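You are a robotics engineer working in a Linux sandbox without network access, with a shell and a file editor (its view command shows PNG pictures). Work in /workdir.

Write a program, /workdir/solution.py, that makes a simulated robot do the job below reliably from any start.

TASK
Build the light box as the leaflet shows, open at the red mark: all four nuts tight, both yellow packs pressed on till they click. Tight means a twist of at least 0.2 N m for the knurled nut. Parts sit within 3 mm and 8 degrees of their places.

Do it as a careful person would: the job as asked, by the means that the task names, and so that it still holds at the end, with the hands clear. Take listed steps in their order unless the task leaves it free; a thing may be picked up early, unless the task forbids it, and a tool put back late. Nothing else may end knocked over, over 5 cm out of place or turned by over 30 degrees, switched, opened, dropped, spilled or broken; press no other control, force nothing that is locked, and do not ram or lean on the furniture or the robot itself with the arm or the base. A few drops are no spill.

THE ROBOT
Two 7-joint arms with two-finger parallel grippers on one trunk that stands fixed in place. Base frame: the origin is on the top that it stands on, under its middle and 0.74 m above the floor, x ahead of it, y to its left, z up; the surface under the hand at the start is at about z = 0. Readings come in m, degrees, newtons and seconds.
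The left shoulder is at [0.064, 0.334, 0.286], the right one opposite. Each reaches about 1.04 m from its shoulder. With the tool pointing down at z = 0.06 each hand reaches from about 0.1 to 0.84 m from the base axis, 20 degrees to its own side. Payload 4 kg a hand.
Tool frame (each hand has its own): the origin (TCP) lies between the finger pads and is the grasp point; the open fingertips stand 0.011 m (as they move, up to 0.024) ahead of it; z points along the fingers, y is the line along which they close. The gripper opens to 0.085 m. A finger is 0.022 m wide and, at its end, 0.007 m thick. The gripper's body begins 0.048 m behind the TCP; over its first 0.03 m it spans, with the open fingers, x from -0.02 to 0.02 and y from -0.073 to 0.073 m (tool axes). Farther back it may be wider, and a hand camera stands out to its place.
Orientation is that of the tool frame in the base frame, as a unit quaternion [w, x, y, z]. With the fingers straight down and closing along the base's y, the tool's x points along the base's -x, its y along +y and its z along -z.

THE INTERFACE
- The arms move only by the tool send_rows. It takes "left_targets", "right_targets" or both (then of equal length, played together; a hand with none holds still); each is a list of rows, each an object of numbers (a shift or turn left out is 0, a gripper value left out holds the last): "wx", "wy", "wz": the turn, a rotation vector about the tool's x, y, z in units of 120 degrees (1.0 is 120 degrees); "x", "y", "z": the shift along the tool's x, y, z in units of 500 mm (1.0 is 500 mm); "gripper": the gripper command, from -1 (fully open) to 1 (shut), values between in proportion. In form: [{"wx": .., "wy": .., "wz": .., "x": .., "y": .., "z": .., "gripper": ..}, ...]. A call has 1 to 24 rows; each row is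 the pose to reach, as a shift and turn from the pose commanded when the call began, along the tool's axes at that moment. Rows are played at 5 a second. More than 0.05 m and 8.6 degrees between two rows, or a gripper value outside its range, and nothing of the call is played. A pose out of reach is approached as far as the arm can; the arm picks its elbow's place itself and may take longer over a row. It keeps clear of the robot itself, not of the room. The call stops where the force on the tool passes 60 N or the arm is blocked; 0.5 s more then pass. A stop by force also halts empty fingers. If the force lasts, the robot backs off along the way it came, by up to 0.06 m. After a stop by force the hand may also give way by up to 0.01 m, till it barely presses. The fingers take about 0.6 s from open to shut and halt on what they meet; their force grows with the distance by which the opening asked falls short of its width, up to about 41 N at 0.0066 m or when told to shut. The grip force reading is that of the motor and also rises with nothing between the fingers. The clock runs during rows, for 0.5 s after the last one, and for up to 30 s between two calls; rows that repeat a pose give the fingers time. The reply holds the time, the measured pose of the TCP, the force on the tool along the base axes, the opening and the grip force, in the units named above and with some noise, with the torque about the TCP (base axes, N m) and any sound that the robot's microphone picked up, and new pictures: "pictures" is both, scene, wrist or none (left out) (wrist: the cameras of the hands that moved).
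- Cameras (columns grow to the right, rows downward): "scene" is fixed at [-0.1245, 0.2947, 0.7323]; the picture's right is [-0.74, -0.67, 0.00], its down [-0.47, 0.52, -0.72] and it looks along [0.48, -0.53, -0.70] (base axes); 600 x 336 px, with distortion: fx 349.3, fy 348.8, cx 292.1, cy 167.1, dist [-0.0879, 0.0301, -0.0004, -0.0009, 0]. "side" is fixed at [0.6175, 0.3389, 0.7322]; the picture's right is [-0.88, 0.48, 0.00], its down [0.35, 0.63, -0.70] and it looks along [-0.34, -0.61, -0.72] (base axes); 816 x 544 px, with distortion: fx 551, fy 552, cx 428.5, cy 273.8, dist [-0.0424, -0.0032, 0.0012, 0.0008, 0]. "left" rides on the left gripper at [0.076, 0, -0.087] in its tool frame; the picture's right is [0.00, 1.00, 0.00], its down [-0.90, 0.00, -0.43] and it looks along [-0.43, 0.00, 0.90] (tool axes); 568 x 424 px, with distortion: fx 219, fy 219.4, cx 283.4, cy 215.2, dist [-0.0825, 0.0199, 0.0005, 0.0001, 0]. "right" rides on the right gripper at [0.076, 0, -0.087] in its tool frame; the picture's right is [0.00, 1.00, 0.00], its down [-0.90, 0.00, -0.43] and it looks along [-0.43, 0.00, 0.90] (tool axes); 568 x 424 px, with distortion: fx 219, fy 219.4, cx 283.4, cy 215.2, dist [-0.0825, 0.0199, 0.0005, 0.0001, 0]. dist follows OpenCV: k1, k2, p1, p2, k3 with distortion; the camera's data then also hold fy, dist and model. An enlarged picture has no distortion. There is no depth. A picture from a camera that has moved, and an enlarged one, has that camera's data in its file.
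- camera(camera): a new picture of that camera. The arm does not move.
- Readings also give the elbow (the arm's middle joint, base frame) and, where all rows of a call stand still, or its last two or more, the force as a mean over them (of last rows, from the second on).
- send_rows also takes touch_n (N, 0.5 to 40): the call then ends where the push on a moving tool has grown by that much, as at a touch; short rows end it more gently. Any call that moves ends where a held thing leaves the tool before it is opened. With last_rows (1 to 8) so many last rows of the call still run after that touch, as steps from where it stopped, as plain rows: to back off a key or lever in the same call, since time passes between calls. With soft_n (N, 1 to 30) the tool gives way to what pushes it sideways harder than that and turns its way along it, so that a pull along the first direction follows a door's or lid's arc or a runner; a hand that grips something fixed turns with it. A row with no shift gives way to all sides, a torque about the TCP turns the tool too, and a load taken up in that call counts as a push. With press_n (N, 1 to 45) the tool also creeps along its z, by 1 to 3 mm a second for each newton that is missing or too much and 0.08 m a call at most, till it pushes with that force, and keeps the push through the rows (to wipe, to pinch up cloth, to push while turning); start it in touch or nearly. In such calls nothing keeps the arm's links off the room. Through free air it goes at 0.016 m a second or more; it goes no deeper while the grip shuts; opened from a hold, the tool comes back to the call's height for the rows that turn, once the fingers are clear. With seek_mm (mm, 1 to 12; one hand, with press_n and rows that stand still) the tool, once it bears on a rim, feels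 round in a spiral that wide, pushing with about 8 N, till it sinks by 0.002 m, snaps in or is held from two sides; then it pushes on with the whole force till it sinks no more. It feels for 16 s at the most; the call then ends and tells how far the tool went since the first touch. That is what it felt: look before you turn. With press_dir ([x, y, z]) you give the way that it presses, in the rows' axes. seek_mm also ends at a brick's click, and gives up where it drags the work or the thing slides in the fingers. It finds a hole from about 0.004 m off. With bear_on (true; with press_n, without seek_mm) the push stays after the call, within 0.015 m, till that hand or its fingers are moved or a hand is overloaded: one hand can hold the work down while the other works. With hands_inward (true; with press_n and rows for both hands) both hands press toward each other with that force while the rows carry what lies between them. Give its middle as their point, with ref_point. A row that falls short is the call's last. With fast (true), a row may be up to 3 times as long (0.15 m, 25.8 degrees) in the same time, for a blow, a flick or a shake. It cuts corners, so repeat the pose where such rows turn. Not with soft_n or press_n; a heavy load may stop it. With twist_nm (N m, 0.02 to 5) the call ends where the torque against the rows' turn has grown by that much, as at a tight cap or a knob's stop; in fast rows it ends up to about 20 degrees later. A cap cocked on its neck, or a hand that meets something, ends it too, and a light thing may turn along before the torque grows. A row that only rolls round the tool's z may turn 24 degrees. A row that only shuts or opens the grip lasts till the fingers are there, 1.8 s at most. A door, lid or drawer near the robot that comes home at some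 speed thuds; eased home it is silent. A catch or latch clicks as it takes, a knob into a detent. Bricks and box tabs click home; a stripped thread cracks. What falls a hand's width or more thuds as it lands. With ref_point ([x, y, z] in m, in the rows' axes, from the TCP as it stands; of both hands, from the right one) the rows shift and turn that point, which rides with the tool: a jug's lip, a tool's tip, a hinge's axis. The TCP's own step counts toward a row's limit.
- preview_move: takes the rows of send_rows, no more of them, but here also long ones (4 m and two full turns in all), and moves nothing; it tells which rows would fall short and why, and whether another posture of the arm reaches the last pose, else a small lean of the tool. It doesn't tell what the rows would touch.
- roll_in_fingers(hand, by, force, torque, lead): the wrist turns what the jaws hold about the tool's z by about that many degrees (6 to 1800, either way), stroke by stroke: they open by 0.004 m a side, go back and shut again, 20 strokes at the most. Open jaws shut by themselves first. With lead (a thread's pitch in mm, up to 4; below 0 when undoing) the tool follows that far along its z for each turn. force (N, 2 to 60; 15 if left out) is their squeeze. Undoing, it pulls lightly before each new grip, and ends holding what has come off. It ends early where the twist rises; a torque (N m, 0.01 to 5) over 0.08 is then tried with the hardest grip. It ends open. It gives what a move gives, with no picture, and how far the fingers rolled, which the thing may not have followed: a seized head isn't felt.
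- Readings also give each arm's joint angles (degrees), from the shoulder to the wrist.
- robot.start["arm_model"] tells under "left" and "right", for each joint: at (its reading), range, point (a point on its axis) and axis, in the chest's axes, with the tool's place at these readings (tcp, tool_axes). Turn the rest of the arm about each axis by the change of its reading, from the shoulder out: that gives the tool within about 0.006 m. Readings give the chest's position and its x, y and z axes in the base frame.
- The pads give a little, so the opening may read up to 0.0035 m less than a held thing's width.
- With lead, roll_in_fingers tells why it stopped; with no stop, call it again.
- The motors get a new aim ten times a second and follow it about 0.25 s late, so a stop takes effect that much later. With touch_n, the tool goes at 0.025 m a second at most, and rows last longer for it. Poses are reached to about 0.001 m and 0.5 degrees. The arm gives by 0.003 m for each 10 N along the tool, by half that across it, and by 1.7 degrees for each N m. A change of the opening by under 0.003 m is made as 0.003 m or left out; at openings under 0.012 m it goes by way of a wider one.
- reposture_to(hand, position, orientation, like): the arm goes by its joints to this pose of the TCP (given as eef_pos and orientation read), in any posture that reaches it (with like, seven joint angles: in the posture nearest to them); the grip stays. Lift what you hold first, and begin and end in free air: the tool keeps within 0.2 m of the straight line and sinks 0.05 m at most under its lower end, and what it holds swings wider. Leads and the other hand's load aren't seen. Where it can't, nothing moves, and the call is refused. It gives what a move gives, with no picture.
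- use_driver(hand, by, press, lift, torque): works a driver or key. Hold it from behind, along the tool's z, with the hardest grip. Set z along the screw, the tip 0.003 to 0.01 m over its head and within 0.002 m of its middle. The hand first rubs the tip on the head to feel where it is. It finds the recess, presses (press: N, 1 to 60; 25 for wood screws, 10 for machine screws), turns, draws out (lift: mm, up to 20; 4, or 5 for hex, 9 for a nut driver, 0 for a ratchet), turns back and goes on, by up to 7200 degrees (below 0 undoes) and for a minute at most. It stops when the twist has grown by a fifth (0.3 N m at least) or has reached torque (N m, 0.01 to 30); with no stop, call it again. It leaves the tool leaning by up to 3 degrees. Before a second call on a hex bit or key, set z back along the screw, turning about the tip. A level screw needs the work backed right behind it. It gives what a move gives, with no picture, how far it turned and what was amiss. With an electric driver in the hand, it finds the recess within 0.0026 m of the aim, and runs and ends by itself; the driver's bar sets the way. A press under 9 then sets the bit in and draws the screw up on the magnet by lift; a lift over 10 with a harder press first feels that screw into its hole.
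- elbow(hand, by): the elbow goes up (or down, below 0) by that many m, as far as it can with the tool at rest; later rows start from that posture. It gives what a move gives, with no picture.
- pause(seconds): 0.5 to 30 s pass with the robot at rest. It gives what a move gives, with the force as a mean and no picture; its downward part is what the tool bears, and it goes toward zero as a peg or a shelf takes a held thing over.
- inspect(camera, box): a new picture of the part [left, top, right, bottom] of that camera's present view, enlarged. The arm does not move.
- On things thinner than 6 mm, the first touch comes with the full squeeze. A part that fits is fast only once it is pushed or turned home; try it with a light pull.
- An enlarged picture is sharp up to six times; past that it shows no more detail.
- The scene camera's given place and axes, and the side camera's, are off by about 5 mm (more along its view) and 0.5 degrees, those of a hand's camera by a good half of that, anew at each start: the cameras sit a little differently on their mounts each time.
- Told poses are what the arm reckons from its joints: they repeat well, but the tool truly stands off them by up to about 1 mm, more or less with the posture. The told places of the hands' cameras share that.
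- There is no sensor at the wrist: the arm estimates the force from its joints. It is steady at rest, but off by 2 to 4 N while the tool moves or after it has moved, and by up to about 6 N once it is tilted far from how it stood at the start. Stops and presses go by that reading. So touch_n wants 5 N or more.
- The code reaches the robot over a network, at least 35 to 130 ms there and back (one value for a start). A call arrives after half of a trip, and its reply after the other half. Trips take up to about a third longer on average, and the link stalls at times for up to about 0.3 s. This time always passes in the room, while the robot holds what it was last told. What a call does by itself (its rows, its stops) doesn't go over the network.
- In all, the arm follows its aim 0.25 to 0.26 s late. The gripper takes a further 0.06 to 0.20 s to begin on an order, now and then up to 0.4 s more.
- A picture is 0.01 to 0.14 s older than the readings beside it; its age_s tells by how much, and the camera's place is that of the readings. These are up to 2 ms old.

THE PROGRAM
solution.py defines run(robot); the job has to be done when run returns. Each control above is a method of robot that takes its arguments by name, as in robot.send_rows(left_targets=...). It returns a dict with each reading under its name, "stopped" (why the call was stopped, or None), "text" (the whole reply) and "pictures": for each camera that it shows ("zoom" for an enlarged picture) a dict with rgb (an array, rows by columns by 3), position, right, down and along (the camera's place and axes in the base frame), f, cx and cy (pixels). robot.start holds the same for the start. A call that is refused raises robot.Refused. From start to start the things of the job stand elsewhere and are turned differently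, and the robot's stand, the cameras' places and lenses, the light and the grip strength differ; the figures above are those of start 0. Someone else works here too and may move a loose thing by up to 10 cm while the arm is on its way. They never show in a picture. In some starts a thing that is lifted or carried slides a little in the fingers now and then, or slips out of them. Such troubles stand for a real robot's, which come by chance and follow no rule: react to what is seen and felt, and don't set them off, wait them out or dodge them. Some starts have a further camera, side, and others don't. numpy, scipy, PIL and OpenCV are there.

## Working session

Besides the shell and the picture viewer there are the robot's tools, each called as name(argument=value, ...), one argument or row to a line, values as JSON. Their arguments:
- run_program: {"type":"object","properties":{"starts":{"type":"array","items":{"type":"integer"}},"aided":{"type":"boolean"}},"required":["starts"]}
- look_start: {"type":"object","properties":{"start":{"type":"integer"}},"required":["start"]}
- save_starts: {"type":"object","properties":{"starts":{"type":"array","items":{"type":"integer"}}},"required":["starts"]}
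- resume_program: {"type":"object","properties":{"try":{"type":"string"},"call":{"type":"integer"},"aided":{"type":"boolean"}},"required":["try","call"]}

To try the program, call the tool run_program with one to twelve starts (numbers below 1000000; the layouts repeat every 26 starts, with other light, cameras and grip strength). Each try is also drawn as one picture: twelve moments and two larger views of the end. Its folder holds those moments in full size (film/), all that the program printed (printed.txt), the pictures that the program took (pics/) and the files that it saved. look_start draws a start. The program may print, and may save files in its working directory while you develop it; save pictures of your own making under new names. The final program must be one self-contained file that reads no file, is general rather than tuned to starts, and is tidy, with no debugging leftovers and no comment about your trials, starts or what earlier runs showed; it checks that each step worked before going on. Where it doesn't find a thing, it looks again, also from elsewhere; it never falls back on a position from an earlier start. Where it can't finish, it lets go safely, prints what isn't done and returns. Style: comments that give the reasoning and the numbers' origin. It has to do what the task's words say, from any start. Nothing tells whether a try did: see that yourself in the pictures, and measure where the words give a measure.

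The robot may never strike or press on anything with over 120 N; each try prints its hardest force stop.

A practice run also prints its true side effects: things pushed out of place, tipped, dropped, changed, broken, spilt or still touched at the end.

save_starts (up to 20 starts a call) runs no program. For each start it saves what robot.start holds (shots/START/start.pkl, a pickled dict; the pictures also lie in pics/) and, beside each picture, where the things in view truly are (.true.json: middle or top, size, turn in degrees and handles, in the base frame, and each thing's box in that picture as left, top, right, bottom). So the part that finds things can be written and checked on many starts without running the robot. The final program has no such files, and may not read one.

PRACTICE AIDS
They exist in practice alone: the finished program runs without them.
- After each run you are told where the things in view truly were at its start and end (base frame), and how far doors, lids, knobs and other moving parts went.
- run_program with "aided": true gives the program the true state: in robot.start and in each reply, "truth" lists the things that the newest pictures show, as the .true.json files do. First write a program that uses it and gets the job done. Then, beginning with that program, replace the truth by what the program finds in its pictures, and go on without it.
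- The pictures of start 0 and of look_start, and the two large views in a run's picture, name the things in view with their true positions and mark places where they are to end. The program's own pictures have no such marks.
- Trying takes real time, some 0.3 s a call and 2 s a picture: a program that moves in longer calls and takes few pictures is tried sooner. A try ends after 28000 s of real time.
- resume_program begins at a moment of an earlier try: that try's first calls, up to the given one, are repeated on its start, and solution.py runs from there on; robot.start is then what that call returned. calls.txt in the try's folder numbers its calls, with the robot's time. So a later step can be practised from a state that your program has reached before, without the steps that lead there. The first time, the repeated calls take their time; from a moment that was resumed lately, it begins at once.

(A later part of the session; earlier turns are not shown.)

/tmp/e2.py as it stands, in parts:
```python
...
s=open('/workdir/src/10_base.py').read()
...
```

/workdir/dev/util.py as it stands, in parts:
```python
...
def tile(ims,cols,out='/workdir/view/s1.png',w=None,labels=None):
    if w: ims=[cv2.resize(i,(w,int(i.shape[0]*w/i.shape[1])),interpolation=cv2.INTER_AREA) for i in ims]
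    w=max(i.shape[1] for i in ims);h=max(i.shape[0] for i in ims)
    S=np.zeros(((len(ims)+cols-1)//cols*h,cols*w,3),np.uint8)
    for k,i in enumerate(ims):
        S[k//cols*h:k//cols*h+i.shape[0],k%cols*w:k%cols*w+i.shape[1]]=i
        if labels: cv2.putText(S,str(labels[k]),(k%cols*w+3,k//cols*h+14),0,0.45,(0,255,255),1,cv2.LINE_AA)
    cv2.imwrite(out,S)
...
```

```bash
cd /workdir; cat > /tmp/v.py <<'E'
exec(open('/workdir/dev/util.py').read())
R='/workdir/runs/047_start56/'
fs=['film/03_182s.png','film/04_282s.png','film/05_466s.png','film/06_668s.png','pics/193_right.png','pics/196_right.png','pics/198_right.png','pics/200_right.png','pics/202_right.png','pics/204_right.png','pics/207_zoom.png','pics/209_zoom.png']
tile([cv2.imread(R+f) for f in fs],3,w=560,labels=fs)
E
python3 /tmp/v.py; sed -n 130,200p runs/047_start56/calls.txt | tr '\n' ';'
```

```text
130 344.4 s send_rows;131 345.9 s send_rows;132 348.9 s send_rows;133 359.6 s reposture_to;134 366.8 s send_rows;135 371.1 s send_rows;136 372.2 s send_rows;137 373.6 s send_rows;138 375.7 s send_rows;139 383.2 s reposture_to;140 383.4 s inspect;141 385.7 s reposture_to;142 385.9 s inspect;143 390.7 s reposture_to;144 390.8 s inspect;145 397.4 s send_rows;146 401.5 s reposture_to;147 401.7 s inspect;148 402.6 s send_rows;149 405.5 s send_rows;150 405.7 s inspect;151 407.4 s send_rows;152 410.1 s send_rows;153 411.5 s send_rows;154 413.0 s send_rows;155 414.7 s send_rows;156 415.9 s send_rows;157 417.3 s reposture_to;158 418.2 s send_rows;159 421.6 s reposture_to;160 424.7 s reposture_to;161 424.8 s camera;162 427.4 s reposture_to;163 427.6 s camera;164 430.1 s reposture_to;165 430.4 s camera;166 432.3 s reposture_to;167 432.4 s camera;168 435.7 s reposture_to;169 435.9 s camera;170 440.0 s reposture_to;171 440.1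 s camera;172 465.6 s reposture_to;173 465.8 s inspect;174 467.9 s reposture_to;175 468.1 s inspect;176 472.9 s reposture_to;177 473.0 s inspect;178 504.4 s send_rows;179 509.1 s reposture_to;180 509.2 s inspect;181 510.2 s send_rows;182 515.6 s send_rows;183 515.8 s inspect;184 517.5 s send_rows;185 519.5 s send_rows;186 520.6 s send_rows;187 522.0 s send_rows;188 524.7 s send_rows;189 530.7 s reposture_to;190 537.9 s send_rows;191 542.3 s send_rows;192 543.6 s send_rows;193 544.8 s send_rows;194 546.9 s send_rows;195 551.2 s reposture_to;196 551.3 s inspect;197 553.6 s reposture_to;198 553.8 s inspect;199 558.5 s reposture_to;200 558.6 s inspect;
```

View /workdir/view/s1.png

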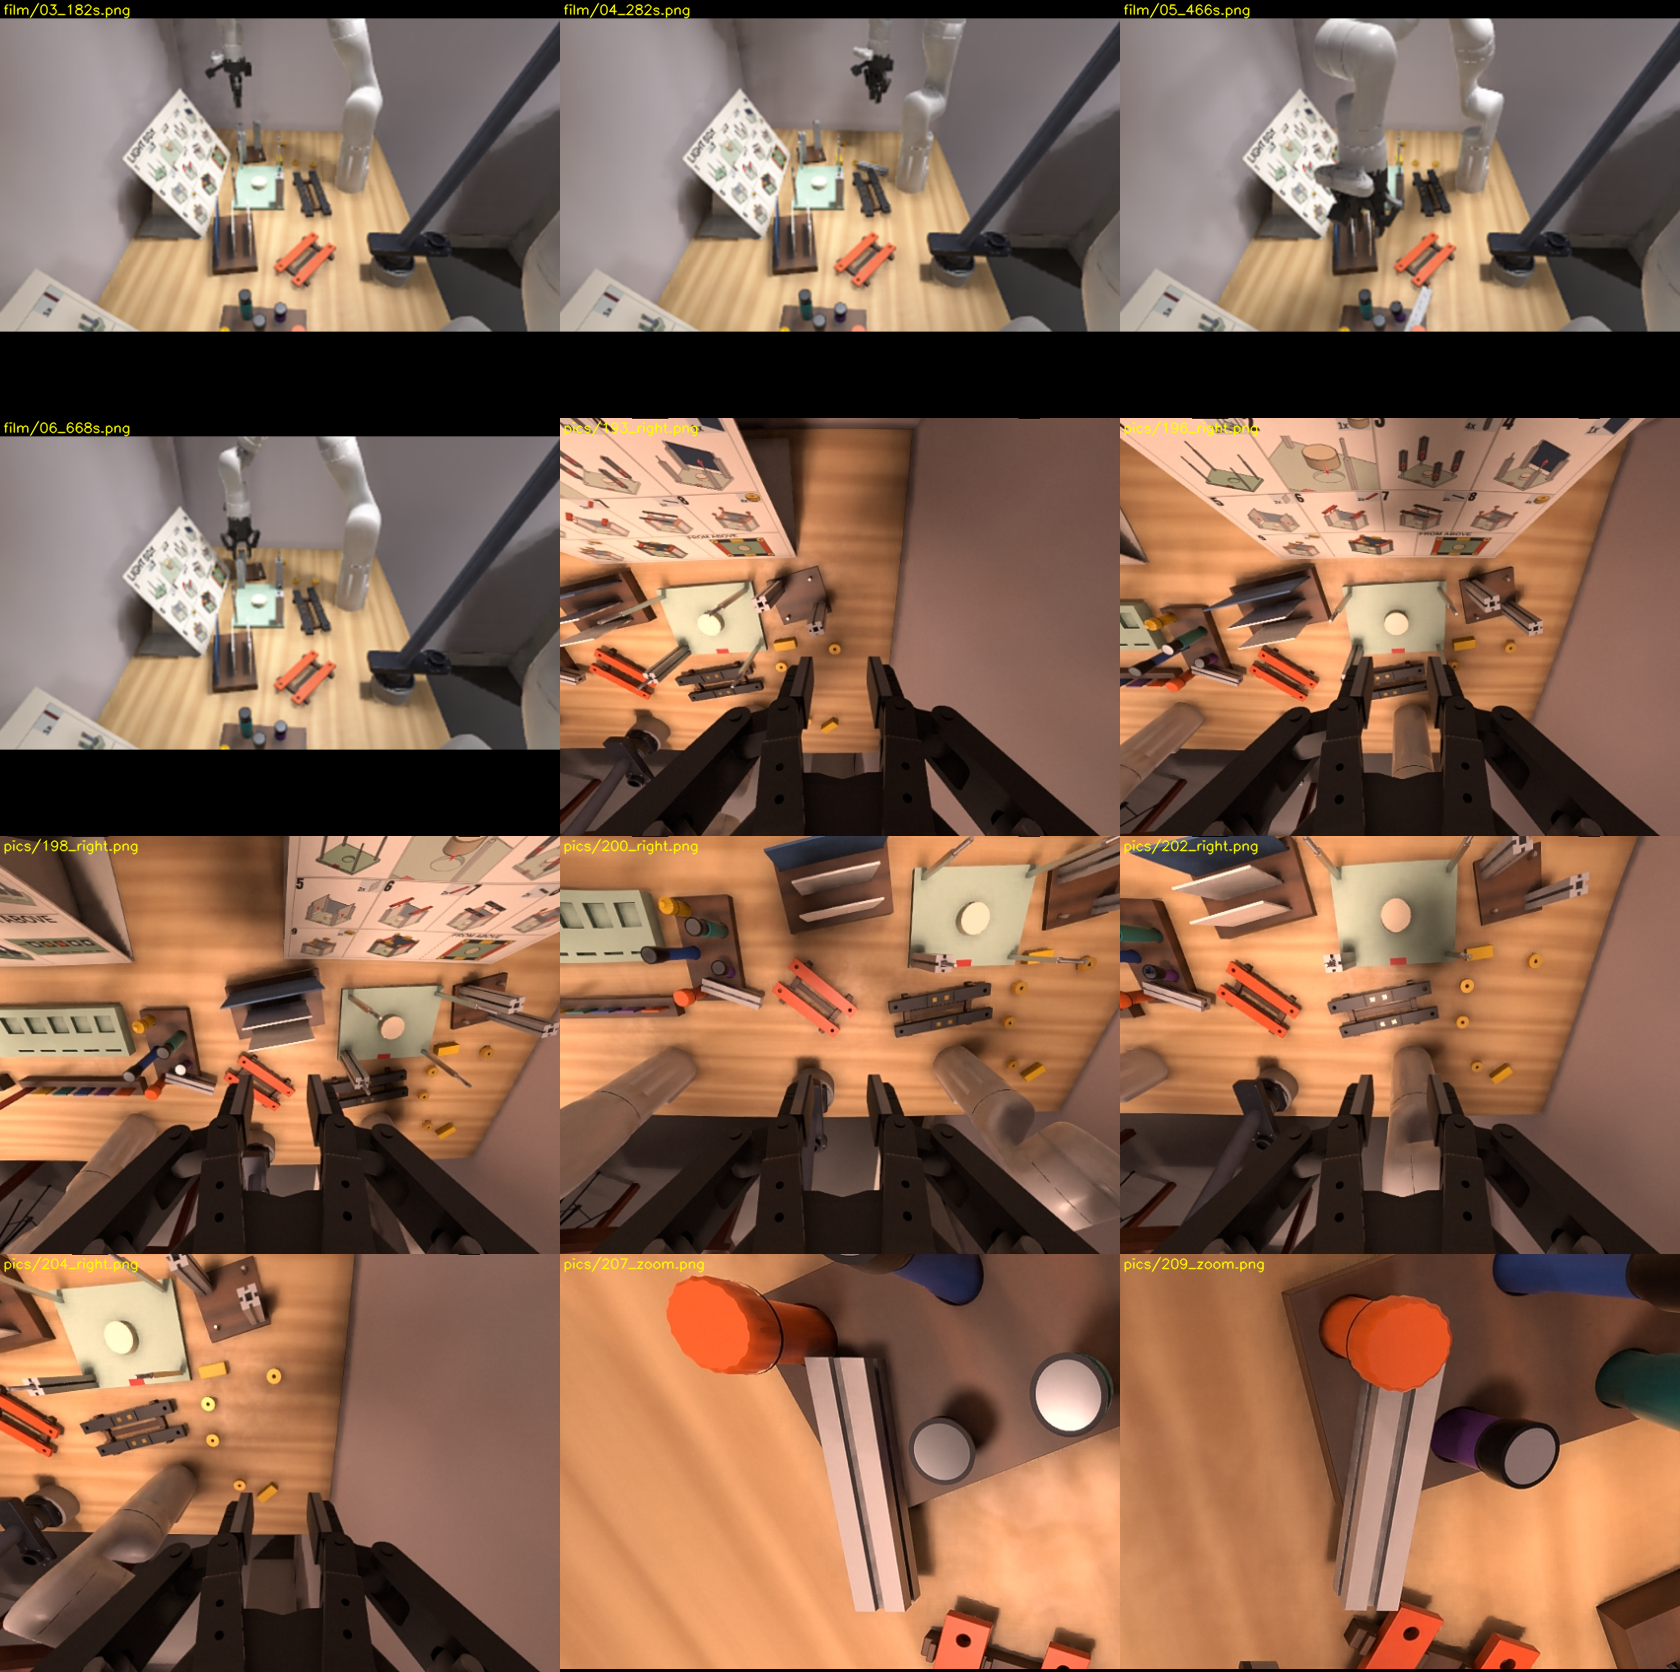

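```bash
cd /workdir; cat > /tmp/v.py <<'E'
exec(open('/workdir/dev/util.py').read())
R='/workdir/runs/047_start56/'
fs=['pics/211_zoom.png','pics/215_zoom.png','pics/218_zoom.png','pics/232_zoom.png','pics/251_right.png','pics/511_right.png','pics/513_right.png','pics/516_right.png','pics/012_right.png']
tile([cv2.imread(R+f) for f in fs],3,w=560,labels=fs)
E
python3 /tmp/v.py; wc -l src/*.py
```

```text
  102 src/10_base.py
   85 src/20_shapes.py
  197 src/25_parts.py
  182 src/30_vision.py
  131 src/40_arm.py
  241 src/50_scene.py
  180 src/60_plan.py
  344 src/70_job.py
  353 src/80_build.py
 1815 total
```

View /workdir/view/s1.png

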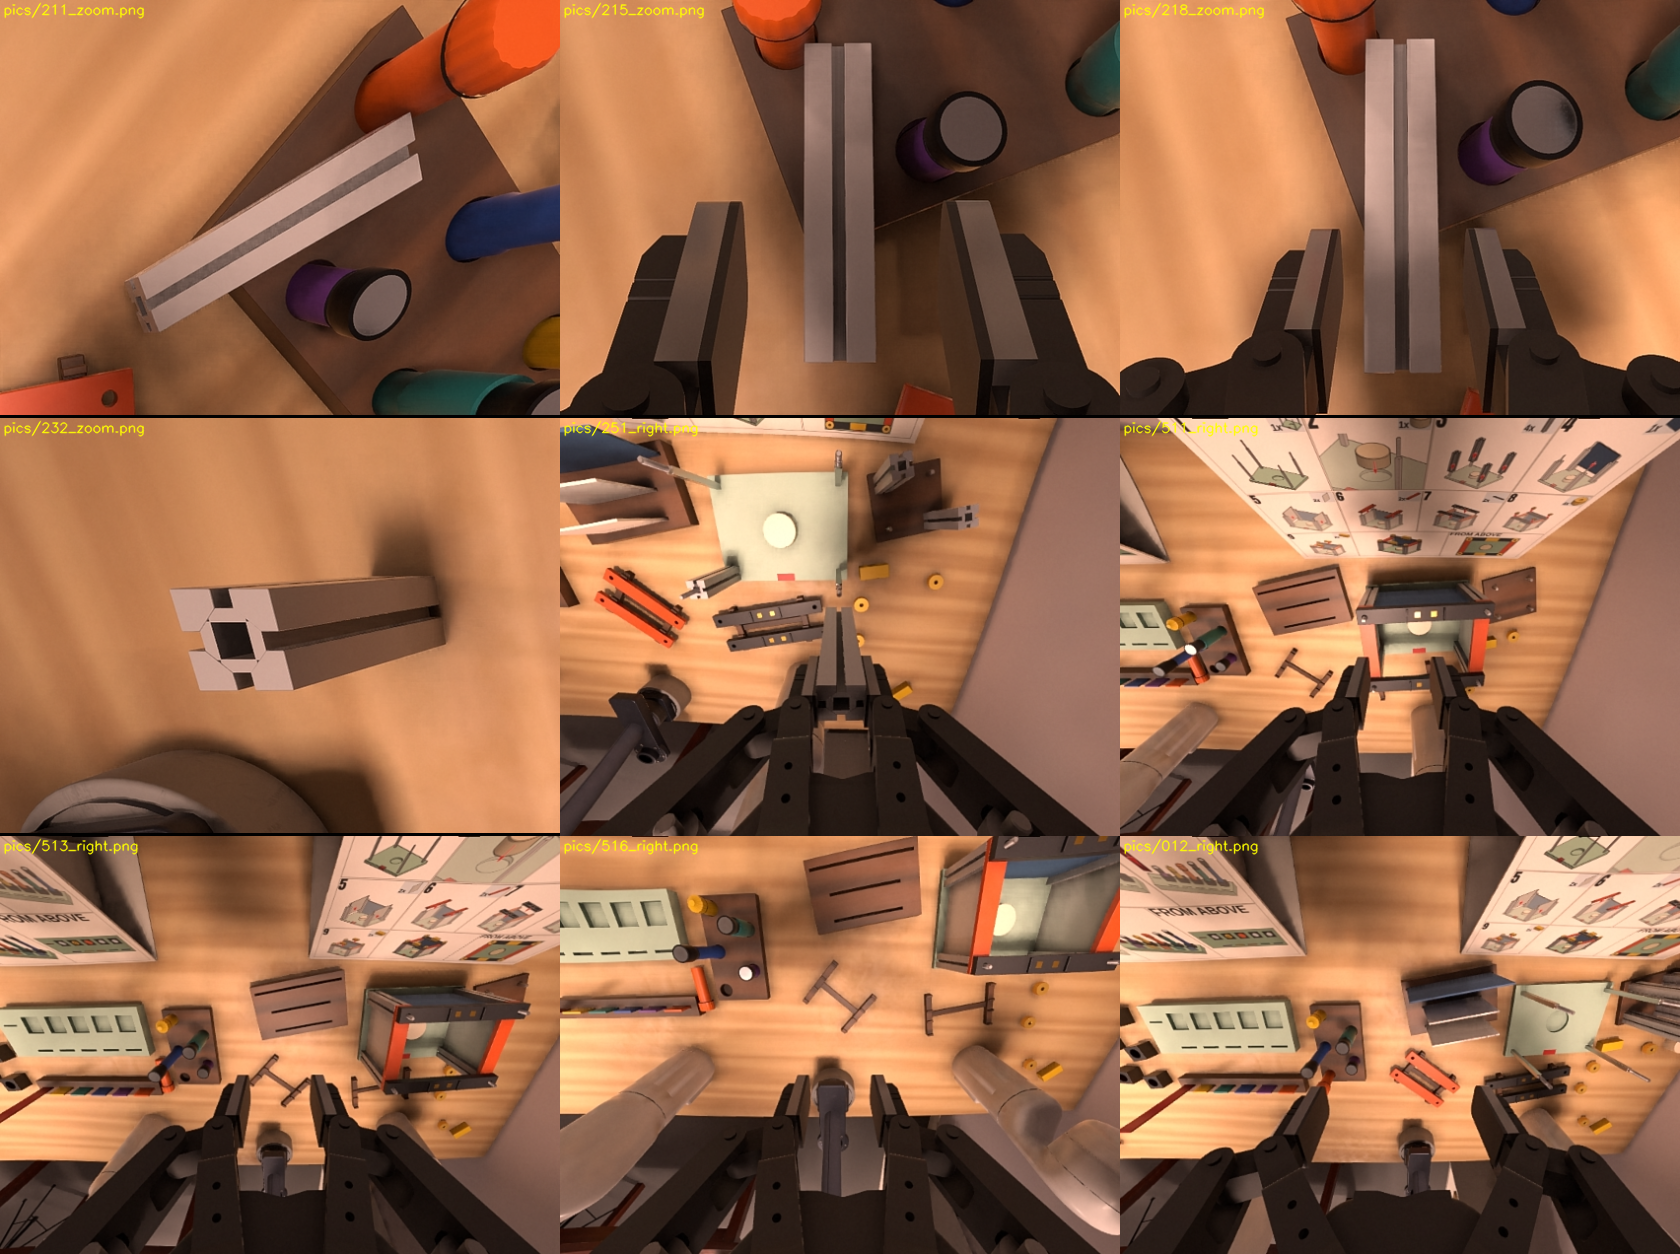

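```bash
cd /workdir; cat > dev/ends.py <<'E'
exec(open('/workdir/dev/util.py').read())
import os
run=sys.argv[1]; ims=[];labs=[]
for d in sorted(glob.glob('/workdir/runs/%s_start*'%run),key=lambda s:int(s.split('start')[-1])):
    z=sorted(glob.glob(d+'/pics/*_zoom.png'),key=lambda s:int(os.path.basename(s).split('_')[0]))
    ims.append(cv2.imread(z[-int(sys.argv[2]) if len(sys.argv)>2 else -1])); labs.append(d.split('start')[-1])
tile(ims,4,w=480,labels=labs)
E
python3 dev/ends.py 047
```

```text
(no output)
```

View /workdir/view/s1.png

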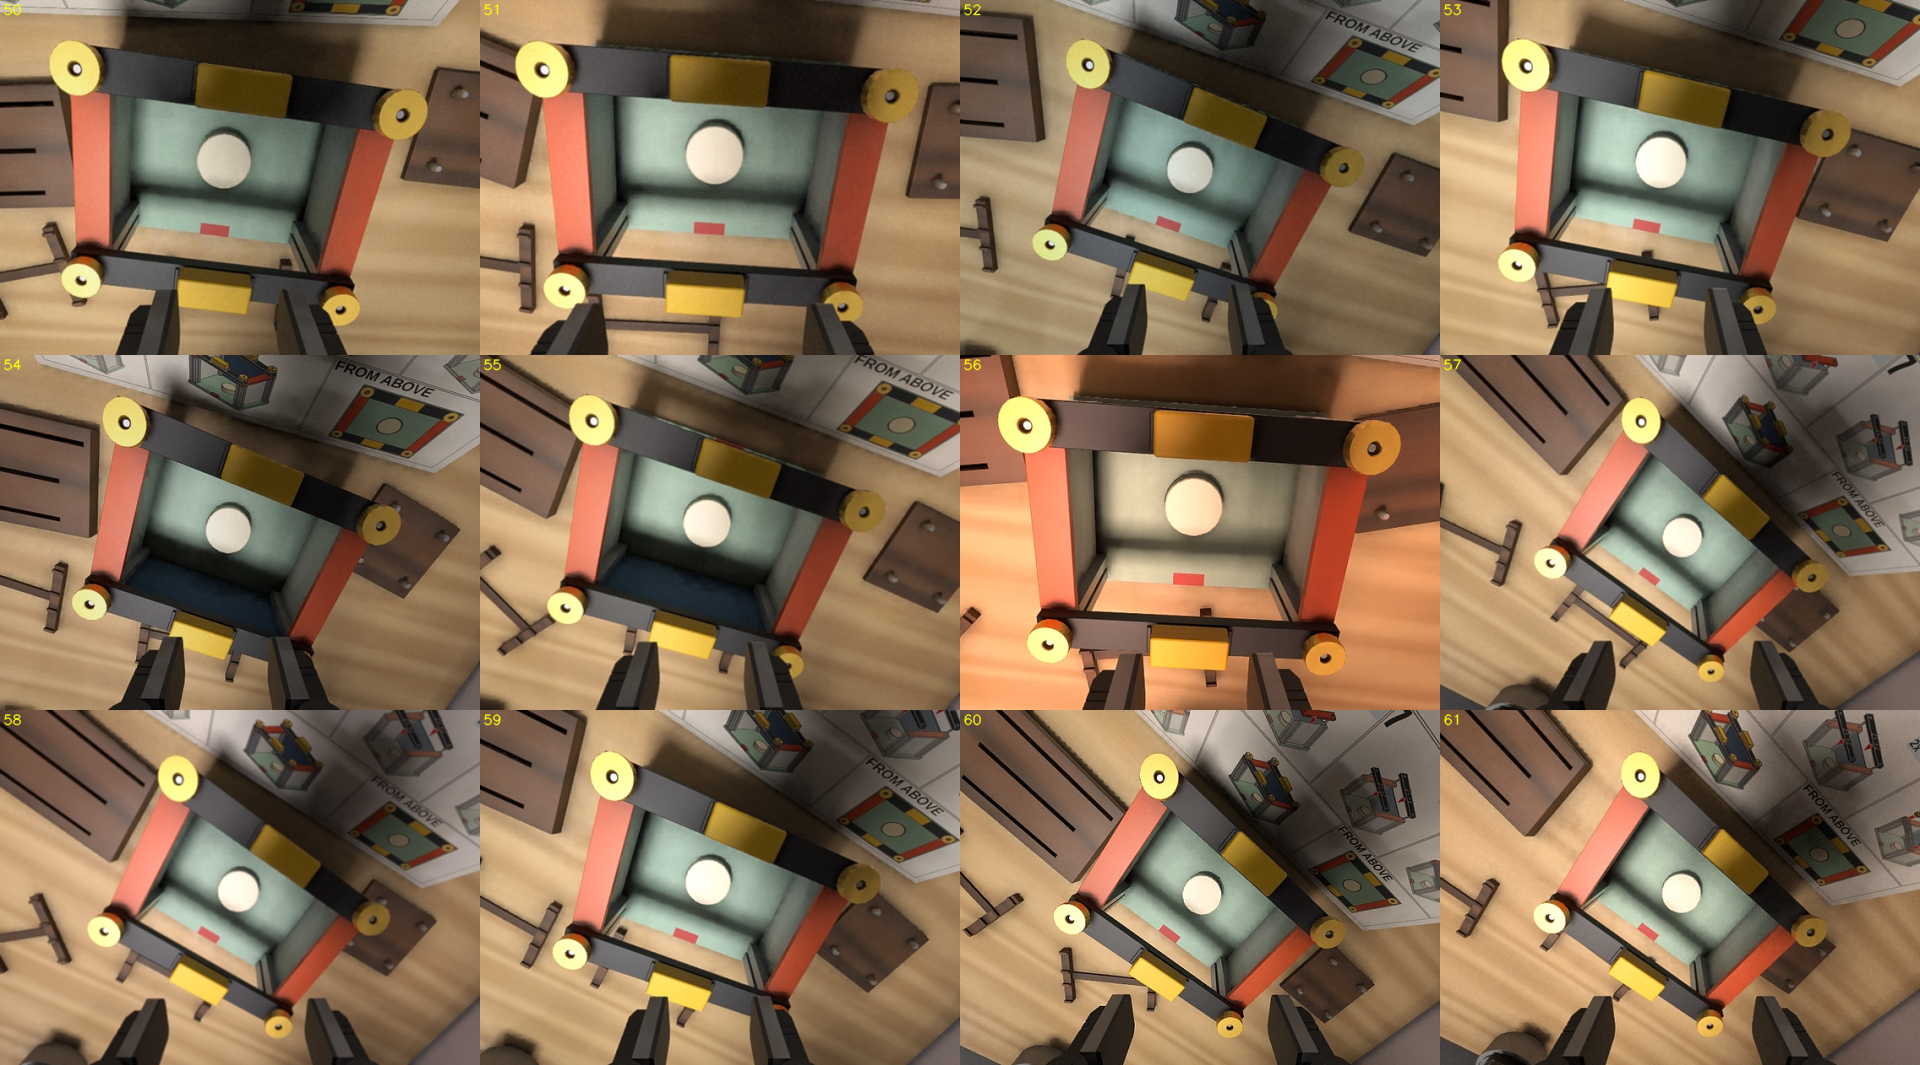

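```bash
cd /workdir; cat src/10_base.py src/40_arm.py src/50_scene.py
```

```text
"""Builds the light box in the leaflet's order: puck, four posts, backdrop opposite
the red mark, two diffusers, two rails, two light bars, four nuts, two packs.

The right arm does the work and its camera finds everything, by fitting models of the
parts' edges to its pictures; the left arm keeps away and only lends its camera.  Each part
is measured before it is taken, in the jaws and in its place.  It goes in by touch; nuts
are turned till the torque stops them, and packs pushed till they click.  When a step fails,
the table is surveyed anew, and a part that fell or was moved is found, stood up and used.

Lengths are in metres and angles in degrees unless told otherwise; poses are 4 x 4 matrices.
"""
from contextlib import suppress
from copy import copy
from itertools import islice, product

import cv2
import numpy as np
from scipy import fft
from scipy.ndimage import distance_transform_edt
from scipy.optimize import least_squares
from scipy.spatial.transform import Rotation

MM = 0.001
UP = np.array([0.0, 0.0, 1.0])


class Trouble(Exception):
    """A step went wrong in a way that its caller may try again."""


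# ---------------------------------------------------------------- geometry

def frame(p=(0, 0, 0), R=None):
    T = np.eye(4)
    T[:3, 3] = p
    if R is not None:
        T[:3, :3] = R
    return T


def rot(axis, degrees):
    return frame(R=Rotation.from_euler(axis, degrees, degrees=True).as_matrix())


def flat(x, y, z, yaw):
    return frame((x, y, z)) @ rot("z", yaw)


def shifted(T, d):
    return frame(d) @ T


def inv(T):
    return frame(-T[:3, :3].T @ T[:3, 3], T[:3, :3].T)


def apply(T, P):
    return np.asarray(P, float) @ T[:3, :3].T + T[:3, 3]


def twist(v):
    """Six numbers (shift in m, rotation vector in rad) as a frame."""
    return frame(v[:3], Rotation.from_rotvec(v[3:]).as_matrix())


def untwist(T):
    return np.r_[T[:3, 3], Rotation.from_matrix(T[:3, :3]).as_rotvec()]


def yaw_of(T):
    return np.degrees(np.arctan2(T[1, 0], T[0, 0]))


def upright(T):
    return flat(*T[:3, 3], yaw_of(T))


def wrap(angle, period=360.0):
    return (angle + period / 2) % period - period / 2


def apart(A, B):
    return np.linalg.norm(A[:2, 3] - B[:2, 3])


def unit(v):
    return v / np.maximum(np.linalg.norm(v, axis=-1, keepdims=True), 1e-12)


def hand_pose(p, yaw, lean=0.0):
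    """Fingers down, the hand camera on the side that yaw points to; lean tips
    the wrist toward the camera's side, about the line along which the jaws close."""
    return flat(*p, yaw) @ rot("y", lean) @ rot("x", 180)


def above(hand, height):
    """The hand drawn back upward in the plane of its pads, as it has to for a part that leans sideways."""
    return shifted(hand, unit(UP - hand[:3, 1] * hand[2, 1]) * height)


def lean_of(T):
    return np.degrees(np.arctan2(-T[2, 0], -T[2, 2]))


# ---------------------------------------------------------------- the arm

# From the arm model: the right shoulder, and the lengths of upper arm, forearm and wrist to TCP.
SHOULDER = np.array([0.06, -0.33, 0.286])
UPPER_ARM, FOREARM, HAND_LENGTH = 0.4208, 0.3143, 0.3095
ELBOW = 0.088  # the housings round it reach 0.084 m from the told point
OPEN = 0.085


def azimuth(p):
    return np.degrees(np.arctan2(p[1] - SHOULDER[1], p[0] - SHOULDER[0]))


def posture(T, side=1):
    """Joint angles for a hand pose with the elbow up, in the upright plane through
    shoulder and wrist, where it can't swing into the wall.  side is -1 for the left arm."""
    wrist = T[:3, 3] - HAND_LENGTH * T[:3, 2] - SHOULDER * [1, side, 1]
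    heading, d = np.degrees(np.arctan2(wrist[1], wrist[0])), np.linalg.norm(wrist)

    def angle(p, q, opposite):
        return np.degrees(np.arccos(np.clip((p * p + q * q - opposite ** 2) / (2 * p * q), -1, 1)))

    elbow = 180 - angle(UPPER_ARM, FOREARM, d)
    shoulder = np.degrees(np.arccos(wrist[2] / d)) - angle(UPPER_ARM, d, FOREARM)
    rest = inv(rot("z", heading) @ rot("y", shoulder + elbow)) @ T @ rot("z", 180)
    a, b, c = Rotation.from_matrix(rest[:3, :3]).as_euler("ZYZ", degrees=True)
    if abs(a) > 90:
        a, b, c = wrap(a + 180), -b, wrap(c + 180)
    return np.array([heading * side, shoulder, 0, elbow, -a * side, b, -c * side])


def links(q):
    """Elbow and hand frames of the right arm in such a posture."""
    elbow = frame(SHOULDER) @ rot("z", q[0]) @ rot("y", q[1]) @ frame(UP * UPPER_ARM)
    wrist = elbow @ rot("y", q[3]) @ frame(UP * FOREARM) @ rot("z", -q[4]) @ rot("y", q[5])
    return elbow, wrist @ frame(UP * HAND_LENGTH) @ rot("z", 180 - q[6])


def tips_ahead(opening):
    """How far the fingertips stand ahead of the TCP: 11 mm when open, 24 mm when shut, on 57 mm links."""
    return 0.011 + 0.057 * (np.sqrt(1 - (0.64 - max(OPEN - opening, 0) / 0.114) ** 2) - 0.768)


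def hand_balls(opening):
    """Hand and wrist as balls (x, y, z, radius in the tool frame), sized from pictures of them."""
    h, t = opening / 2 / MM, tips_ahead(opening) / MM
    half = [(x, h + 3.5, t - z, 4) for x in (-7, 0, 7) for z in (4, 12, 22, 32)]
    half += [(x, h + y, t - z, 9) for x in (-6, 6) for y, z in ((10, 42), (20, 54))]
    half += [(0, 50 + h / 4, -55, 14), (0, 50 + h / 4, -78, 14), (0, 30, -62, 21)]
    half += [(-42, 8, -112, 24), (55, 25, -175, 30)]
    axis = [(0, 0, -z, 42) for z in (92, 120, 150)] + [(0, 0, -z, 50) for z in (190, 230, 270)] + [(0, 0, -310, 76)]
    return np.array(half + [(x, -y, z, r) for x, y, z, r in half] + axis + [(52, 0, -112, 18), (82, 0, -98, 23)]) * MM


class Dropped(Trouble):
    """The held part has left the jaws."""


class Refused(Trouble):
    """The robot wouldn't carry out a call; nothing has moved."""


class Arm:
    """The right arm.  Rows count from the pose last commanded, which is kept as aim."""

    def __init__(self, robot):
        self.robot, self.state = robot, dict(robot.start)
        self.aim = self.pose
        self.holding = None  # the width of what the jaws hold
        self.heard = ""

    def call(self, control, aim=None, **arguments):
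        try:
            reply = getattr(self.robot, control)(**arguments)
        except self.robot.Refused as refusal:
            raise Refused(f"{control} was refused: {refusal}")
        self.state.update(reply)
        self.heard += " ".join(line for line in reply["text"].splitlines() if line.startswith("heard"))
        stopped = reply["stopped"] or ("out of reach" if "out of reach" in reply["text"] else None)
        self.aim = self.pose if stopped or aim is None else aim
        if self.holding and self.opening < min(self.holding / 2, self.holding - 2 * MM):
            # The jaws open at once, since they may have closed on the rod down which the part slid.
            self.grip(max(self.holding + 0.01, 0.03))
            raise Dropped("the part slipped out of the jaws")
        return stopped

    @property
    def pose(self):
        w, x, y, z = self.state["right_orientation"]
        return frame(self.state["right_eef_pos"], Rotation.from_quat([x, y, z, w]).as_matrix())

    @property
    def opening(self):
        return self.state["right_grip_width"]

    @property
    def force(self):
        """How hard the tool bears down."""
        return self.state["right_contact_force"][2]

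    def picture(self, camera, box=None):
        self.call("inspect", self.aim, camera=camera, box=box) if box else self.call("camera", self.aim, camera=camera)
        return self.state["pictures"]["zoom" if box else camera]

    def reposture(self, T, hand="right"):
        x, y, z, w = Rotation.from_matrix(T[:3, :3]).as_quat().tolist()
        return self.call("reposture_to", T if hand == "right" else self.aim, hand=hand, position=T[:3, 3].tolist(),
                         orientation=[w, x, y, z], like=posture(T, 1 if hand == "right" else -1).tolist())

    def play(self, poses, **options):
        rows = [dict(zip(("x", "y", "z", "wx", "wy", "wz"),
                         (untwist(inv(self.aim) @ T) / np.repeat([0.5, 120 * DEG], 3)).tolist())) for T in poses]
        return self.call("send_rows", poses[-1], right_targets=rows, **options)

    def move(self, T, step=0.02, **options):
        """A straight line to T, step metres (or four times as many radians) a row."""
        start = self.aim
        way = untwist(inv(start) @ T)
        n = max(1, int(np.ceil(max(np.linalg.norm(way[:3]), np.linalg.norm(way[3:]) / 4) / step)))
        poses = [start @ twist(way * (i + 1) / n) for i in range(n)]
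        for i in range(0, n, 24):
            stopped = self.play(poses[i:i + 24], **options)
            if stopped:
                return stopped
        return None

    def grip(self, opening):
        self.holding = None
        self.call("send_rows", self.aim, right_targets=[{"gripper": float(np.clip(1 - 2 * opening / OPEN, -1, 1))}])


# ---------------------------------------------------------------- finding things

CELL = 2 * MM
TABLE = np.stack(np.meshgrid(np.arange(384) * CELL - 0.04, np.arange(640) * CELL - 0.82, [0.0], indexing="ij"), -1)[:, :, 0]


def tints(rgb):
    r, g, b = np.moveaxis(np.log(rgb + 6), -1, 0)
    return np.stack([r - g, g - b, g], -1)


def wood_tint(view):
    """The table's colour: the median of the bright, tan pixels over the work place."""
    P = TABLE[70:270:4, 200:460:4].reshape(-1, 3)
    t = tints(sample(view.rgb, view.project(P[view.shows(P)]))[:, None])[:, 0]
    return np.median(t[(t[:, 0] > 0.05) & (t[:, 0] < 0.5) & (t[:, 1] > 0.15) & (t[:, 1] < 0.8) & (t[:, 2] > 4.2)], 0)


def likeness(rgb, wood, colour):
    mean, spread = COLOURS[colour]
    # The puck's cream is the first colour to be overexposed, and then shows as nearly white.
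    bleached = colour == "puck" and (rgb.max(-1) > 250) & (rgb.min(-1) > 215)
    return np.float32(np.maximum(np.exp(-0.5 * (((tints(rgb) - wood - mean) / spread) ** 2).sum(-1)), 0.3 * bleached))


def colour_at(views, wood, colour, P, others=()):
    """How well the colour fits at these points, as a mean over the views that show them."""
    got = [likeness(sample(v.rgb, v.project(Q)), wood, colour) for v in views
           for Q in [P[v.shows(P, [(s, T, 2 * MM) for s, T in others])]] if len(Q)]
    return np.concatenate(got).mean() if got else 0.0


def covered(view, bodies, grow):
    """A mask of the pixels that these bodies cover, grow pixels wider."""
    mask = np.zeros(view.rgb.shape[:2], np.uint8)
    for shape, T in bodies:
        for solid in shape.solids:
            cv2.fillConvexPoly(mask, cv2.convexHull(np.int32(np.rint(view.project(apply(T, solid.corners))))), 1)
    return np.float32(cv2.dilate(mask, np.ones((2 * grow + 1,) * 2)))


def laid_out(view, image, P):
    """The image's values where the points P show, and 0 outside of it."""
    uv = np.float32(view.project(P))
    return cv2.remap(np.float32(image), uv[..., 0], uv[..., 1], cv2.INTER_LINEAR)


def overlay(views, wood, kind, foot, others):
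    """All views laid on the plane of the part's top, where only things of that height
    agree: edges (strength and doubled angle as a complex number), and the part's colour."""
    edges, paint, total, most = 0, 0, 0, 1e-9
    P = TABLE + UP * (foot + kind.height)
    # Known bodies are blanked out, except for those of another kind that the part may lie on.
    alike = [stance.shape for stance in kind.stances]
    others = [(Shape(s for s in shape.solids if shape in alike or apply(T, s.corners)[:, 2].max() > foot + 3 * MM), T)
              for shape, T in others]
    for view in views:
        clear = laid_out(view, 1 - covered(view, view.blockers + others, 2), P)
        weight = cv2.erode(clear, np.ones((3, 3))) / ((P - view.pose[:3, 3]) ** 2).sum(-1) ** 2
        layers = laid_out(view, tints(cv2.GaussianBlur(view.rgb, (0, 0), 0.6) + 14) * [2.5, 2, 1], P)
        slope = sum(cv2.Sobel(layers, cv2.CV_32F, *d, scale=1 / 8) * k for d, k in (((0, 1), 1), ((1, 0), 1j)))
        tensor = (slope ** 2).sum(-1)
        edges += weight * tensor / (np.abs(tensor) + 0.05 ** 2)
        paint += weight * laid_out(view, likeness(view.rgb, wood, kind.colour), TABLE + UP * (foot + kind.skin[0, 2]))
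        total, most = total + weight, np.maximum(most, weight)
    # What one view alone shows may be at any height, so it counts half.
    return edges / (total + most), paint / (total + most)


def sightings(views, wood, kind, foot, others, count):
    """Things where the outline of the part's top lies on edges and holds its colour, best first."""
    edges, paint = (fft.fft2(np.complex64(m)) for m in overlay(views, wood, kind, foot, others))
    rim = np.moveaxis(Shape().rim(kind.outline, 0, CELL / 2).points, 1, 0)
    step = min(np.degrees(3 * CELL / kind.length), 15)
    best, best_yaw = np.zeros(edges.shape), np.zeros(edges.shape)

    def matched(spectrum, P, values):
        pattern = np.zeros(spectrum.shape, np.complex64)
        np.add.at(pattern, tuple(np.rint(P[:, :2] / CELL).astype(int).T), values / len(P))
        return np.maximum(fft.ifft2(spectrum * np.conj(fft.fft2(pattern))).real, 0)

    for yaw in [0] if kind.round else np.arange(0, min(kind.symmetry, 180), step):
        T = rot("z", yaw)
        normal = apply(T, rim[3]) @ [1, 1j, 0]
        inside = np.vstack([apply(T, rim[0]) * k for k in (0.4, 0.55, 0.7)])
        score = matched(edges, apply(T, rim[0]), normal ** 2) * matched(paint, inside, 1.0)
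        best, best_yaw = np.maximum(best, score), np.where(score > best, yaw, best_yaw)
    peaks = np.argwhere((best == cv2.dilate(best, np.ones((9, 9)))) & (best > 0.015))
    peaks = sorted(map(tuple, peaks), key=lambda at: -best[at])[:count]
    return [Thing(kind, flat(*TABLE[at][:2], foot, best_yaw[at] + turn), best[at])
            for at in peaks for turn in range(0, kind.symmetry, 180)]


def standing(kind, reach, turn):
    """The freedom of a loose part; a panel also leans in its slot."""
    lean = about(frame(UP * kind.height), [(ROLL, 3 * DEG)]) if kind in PANELS else []
    return on_table(reach, 0 if kind.round else turn) + lean


def lengthwise(thing, reach):
    """Where to start fits of this reach.  A panel's long edges fit anywhere along it, so it gets a row of places."""
    shifts = np.arange(-2, 3) * 1.3 * reach if thing.kind in PANELS else [0]
    return [Thing(thing.kind, thing.pose @ frame((x, 0, 0))) for x in shifts]


def ends_there(views, kind, T):
    """-1 to 1: whether the colour of a part's top runs on to its ends and stops
    there.  By its edges alone a panel fits as well with an end on its holder's rim."""
    steps = []
    for view, side in product(views, (-1, 1)):
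        P = apply(T, np.outer(kind.length / 2 + np.arange(-30, 5) * MM, [side, 0, 0]) + UP * kind.height)
        if view.shows(P).all():
            tint = tints(sample(cv2.GaussianBlur(view.rgb, (0, 0), 1), view.project(P))) * [2.5, 2, 0.3]
            change = np.linalg.norm(tint - np.median(tint[:26], 0), axis=1)
            inside, outside = change[26:30].mean(), change[31:].mean()
            steps.append((outside - inside) / (outside + inside + 0.2))
    return np.mean(steps or 0)


def askew(kind, reach, turn):
    """The freedom of a part that may have fallen: all but the spin of a round one."""
    turns = [(axis, turn * DEG) for axis in (ROLL, PITCH, YAW) if abs(axis[3:] @ kind.axis) < 0.5]
    return about(frame(UP * kind.height / 2), [(axis, reach) for axis in (X, Y, Z)] + turns)


def overlap(a, b):
    """Whether the middle line of one thing runs through the other."""
    def inside(p, q):
        line = apply(inv(q.pose) @ p.pose, np.outer(np.linspace(-0.4, 0.4, 17), [p.kind.length, 0, 0]))
        return ((np.abs(line[:, :2]) < [q.kind.length / 2 + 4 * MM, q.kind.width / 2 + 8 * MM]).all(1)).any()
    return inside(a, b) or inside(b, a)


def rated(views, wood, guess, freedom, others):
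    """The guess fitted in the three nearest views.  In many pictures real parts scored over 0.75 and look-alikes under 0.7."""
    kind, P = guess.kind, apply(guess.pose, guess.kind.skin)
    views = sorted(views, key=lambda v: np.linalg.norm(v.pose[:3, 3] - P[0]) / (v.shows(P).mean() + 1e-3))[:3]
    found = fit(views, kind.shape, guess.pose, freedom, others + [(SLOT, guess.pose)] * (kind in PANELS))
    colour = min(colour_at(views, wood, kind.colour, apply(found.pose, kind.skin), others) / 0.2, 1)
    sunk = max(-apply(found.pose, kind.corners)[:, 2].min() - 2 * MM, 0)
    return Thing(kind, found.pose, found.quality * colour * (1 - sunk / 0.02))


def best_first(things, taken=()):
    """The things by quality, without those in the place of a better one or of a taken one."""
    kept = []
    for thing in sorted(things, key=lambda t: -t.quality):
        if not any(overlap(thing, t) for t in [*taken, *kept]):
            kept.append(thing)
    return kept


def detect(views, wood, kind, count, known):
    """Up to count parts, as they are laid out for the job, that are none of the known things."""
    others = [(t.kind.shape, t.pose) for t in known]
    guesses = [t for foot in kind.feet for t in sightings(views, wood, kind, foot, others, count + 4)]
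    things = [rated(views, wood, t, standing(kind, 6 * MM, 3), others) for guess in guesses for t in lengthwise(guess, 6 * MM)]
    return [t for t in best_first(things, known) if t.quality > 0.68][:count]


def hunt(views, wood, kind, feet, others, count, guesses=()):
    """What may be a part of this kind in any stance, also aslant, at about one of these heights."""
    guesses = list(guesses)
    for stance in kind.stances:
        found = [t for foot in feet for t in sightings(views, wood, stance, foot, others, count)]
        guesses += sorted(found, key=lambda t: -t.quality)[:3 * count]
    return best_first(rated(views, wood, t, askew(t.kind, 7 * MM, 10), others) for t in guesses)


def agreed(views, wood, thing, others):
    """The arm's error differs by a millimetre or two from view to view, so each view may place the thing by itself."""
    singly = [rated([view], wood, thing, on_table(3 * MM), others) for view in views]
    mean = Thing(thing.kind, np.mean([t.pose for t in singly], 0), np.mean([t.quality for t in singly]))
    return best_first([thing, mean])[0]


def lying(views, wood, thing, yaw, others):
    """The thing fitted flat on the table, turned as near to yaw as its symmetry allows.
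    With the height known, the 2 mm show by which a pack on its side is narrower."""
    T = flat(*thing.middle[:2], 0, yaw + wrap(yaw_of(thing.pose) - yaw, thing.kind.symmetry))
    kinds = (PACK, ON_SIDE) if thing.kind in (PACK, ON_SIDE) else (thing.kind,)
    return best_first(agreed(views, wood, rated(views, wood, Thing(kind, T), standing(kind, 8 * MM, 5), others), others)
                      for kind in kinds)[0]


def leaning(views, wood, thing, others):
    """A part that fits badly may lean farther than a fit can follow, so start again from steeper
    poses while that helps.  So wide a search also flatters look-alikes, so it has to end in a good fit."""
    best, stances, tips = thing, thing.kind.stances, [(0, 0), *circle(40 * DEG, n=5), *circle(80 * DEG, n=9)]
    while 0.15 < best.quality < 0.8:
        tilts = [frame(best.middle) @ twist(np.r_[0, 0, 0, tilt, 0]) for tilt in tips]
        starts = [Thing(kind, T @ frame(R=best.pose[:3, :3]) @ frame(-UP * kind.height / 2)) for kind in stances for T in tilts]
        found = max((rated(views, wood, t, askew(t.kind, 7 * MM, 12), others) for t in starts), key=lambda t: t.quality)
        if found.quality < best.quality + 0.03:
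            break
        best, stances = found, [found.kind]
    return best if best.quality > 0.64 else thing


class Clutter:
    """Wall, leaflet and whatever else stands around: all the space through which
    no view shows the table or a known body.  That errs on the large side."""
    STEP = 3 * CELL

    def __init__(self, views, wood, bodies):
        floor, levels = TABLE[::3, ::3], np.arange(60) * self.STEP
        free = np.zeros((len(levels),) + floor.shape[:2], bool)
        votes = np.zeros(floor.shape[:2])
        # Under a part on a holder the table isn't bare.
        on_holders = [(shape, T) for shape, T in bodies if T[2, 3] > 4 * MM]
        for view in views:
            table = cv2.erode(np.float32(likeness(view.rgb, wood, "wood") > 0.2), np.ones((3, 3)))
            known, clear = np.maximum(table, covered(view, bodies, 4)), 1 - covered(view, view.blockers, 3)
            free |= np.array([laid_out(view, known * clear, floor + UP * z) > 0.5 for z in levels])
            votes += laid_out(view, (2 * known - 1) * (1 - covered(view, on_holders, 4)) * clear, floor)
        # Nothing hangs over the table, so above a free place all is free.  Specks are noise.
        height = np.uint8((~np.logical_or.accumulate(free)).sum(0))
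        height = cv2.morphologyEx(cv2.medianBlur(height, 5), cv2.MORPH_CLOSE, np.ones((3, 3)))
        # The leaflet at the far side slopes back at 60 degrees, which views from the front can't carve.
        behind = np.zeros(height.shape[1])
        for x, row in zip(floor[:, 0, 0], height):
            behind = (behind + 1) * (row > 0)
            if x > 0.45:
                row[:] = np.minimum(row, 0.08 / self.STEP + 2.2 * behind)
        solid = height[..., None] > np.arange(len(levels))
        self.gaps = (distance_transform_edt(~solid) - distance_transform_edt(solid)) * self.STEP
        self.bare = distance_transform_edt((votes > 0) & (height == 0)) * self.STEP
        # By touch, the wall stands at least 8 mm behind where the table seems to end.
        self.wall = np.median([floor[0, row.argmax(), 1] for row in height == 0 if row.any()]) - 8 * MM

    def cells(self, P):
        return tuple(np.clip(np.rint((P - TABLE[0, 0]) / self.STEP).astype(int), 0, np.array(self.gaps.shape) - 1).T)

    def distance(self, P):
        return self.gaps[self.cells(P)]

    def bare_table(self, P):
        """How far the bare table reaches round these points."""
        return self.bare[self.cells(P)[:2]]
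```

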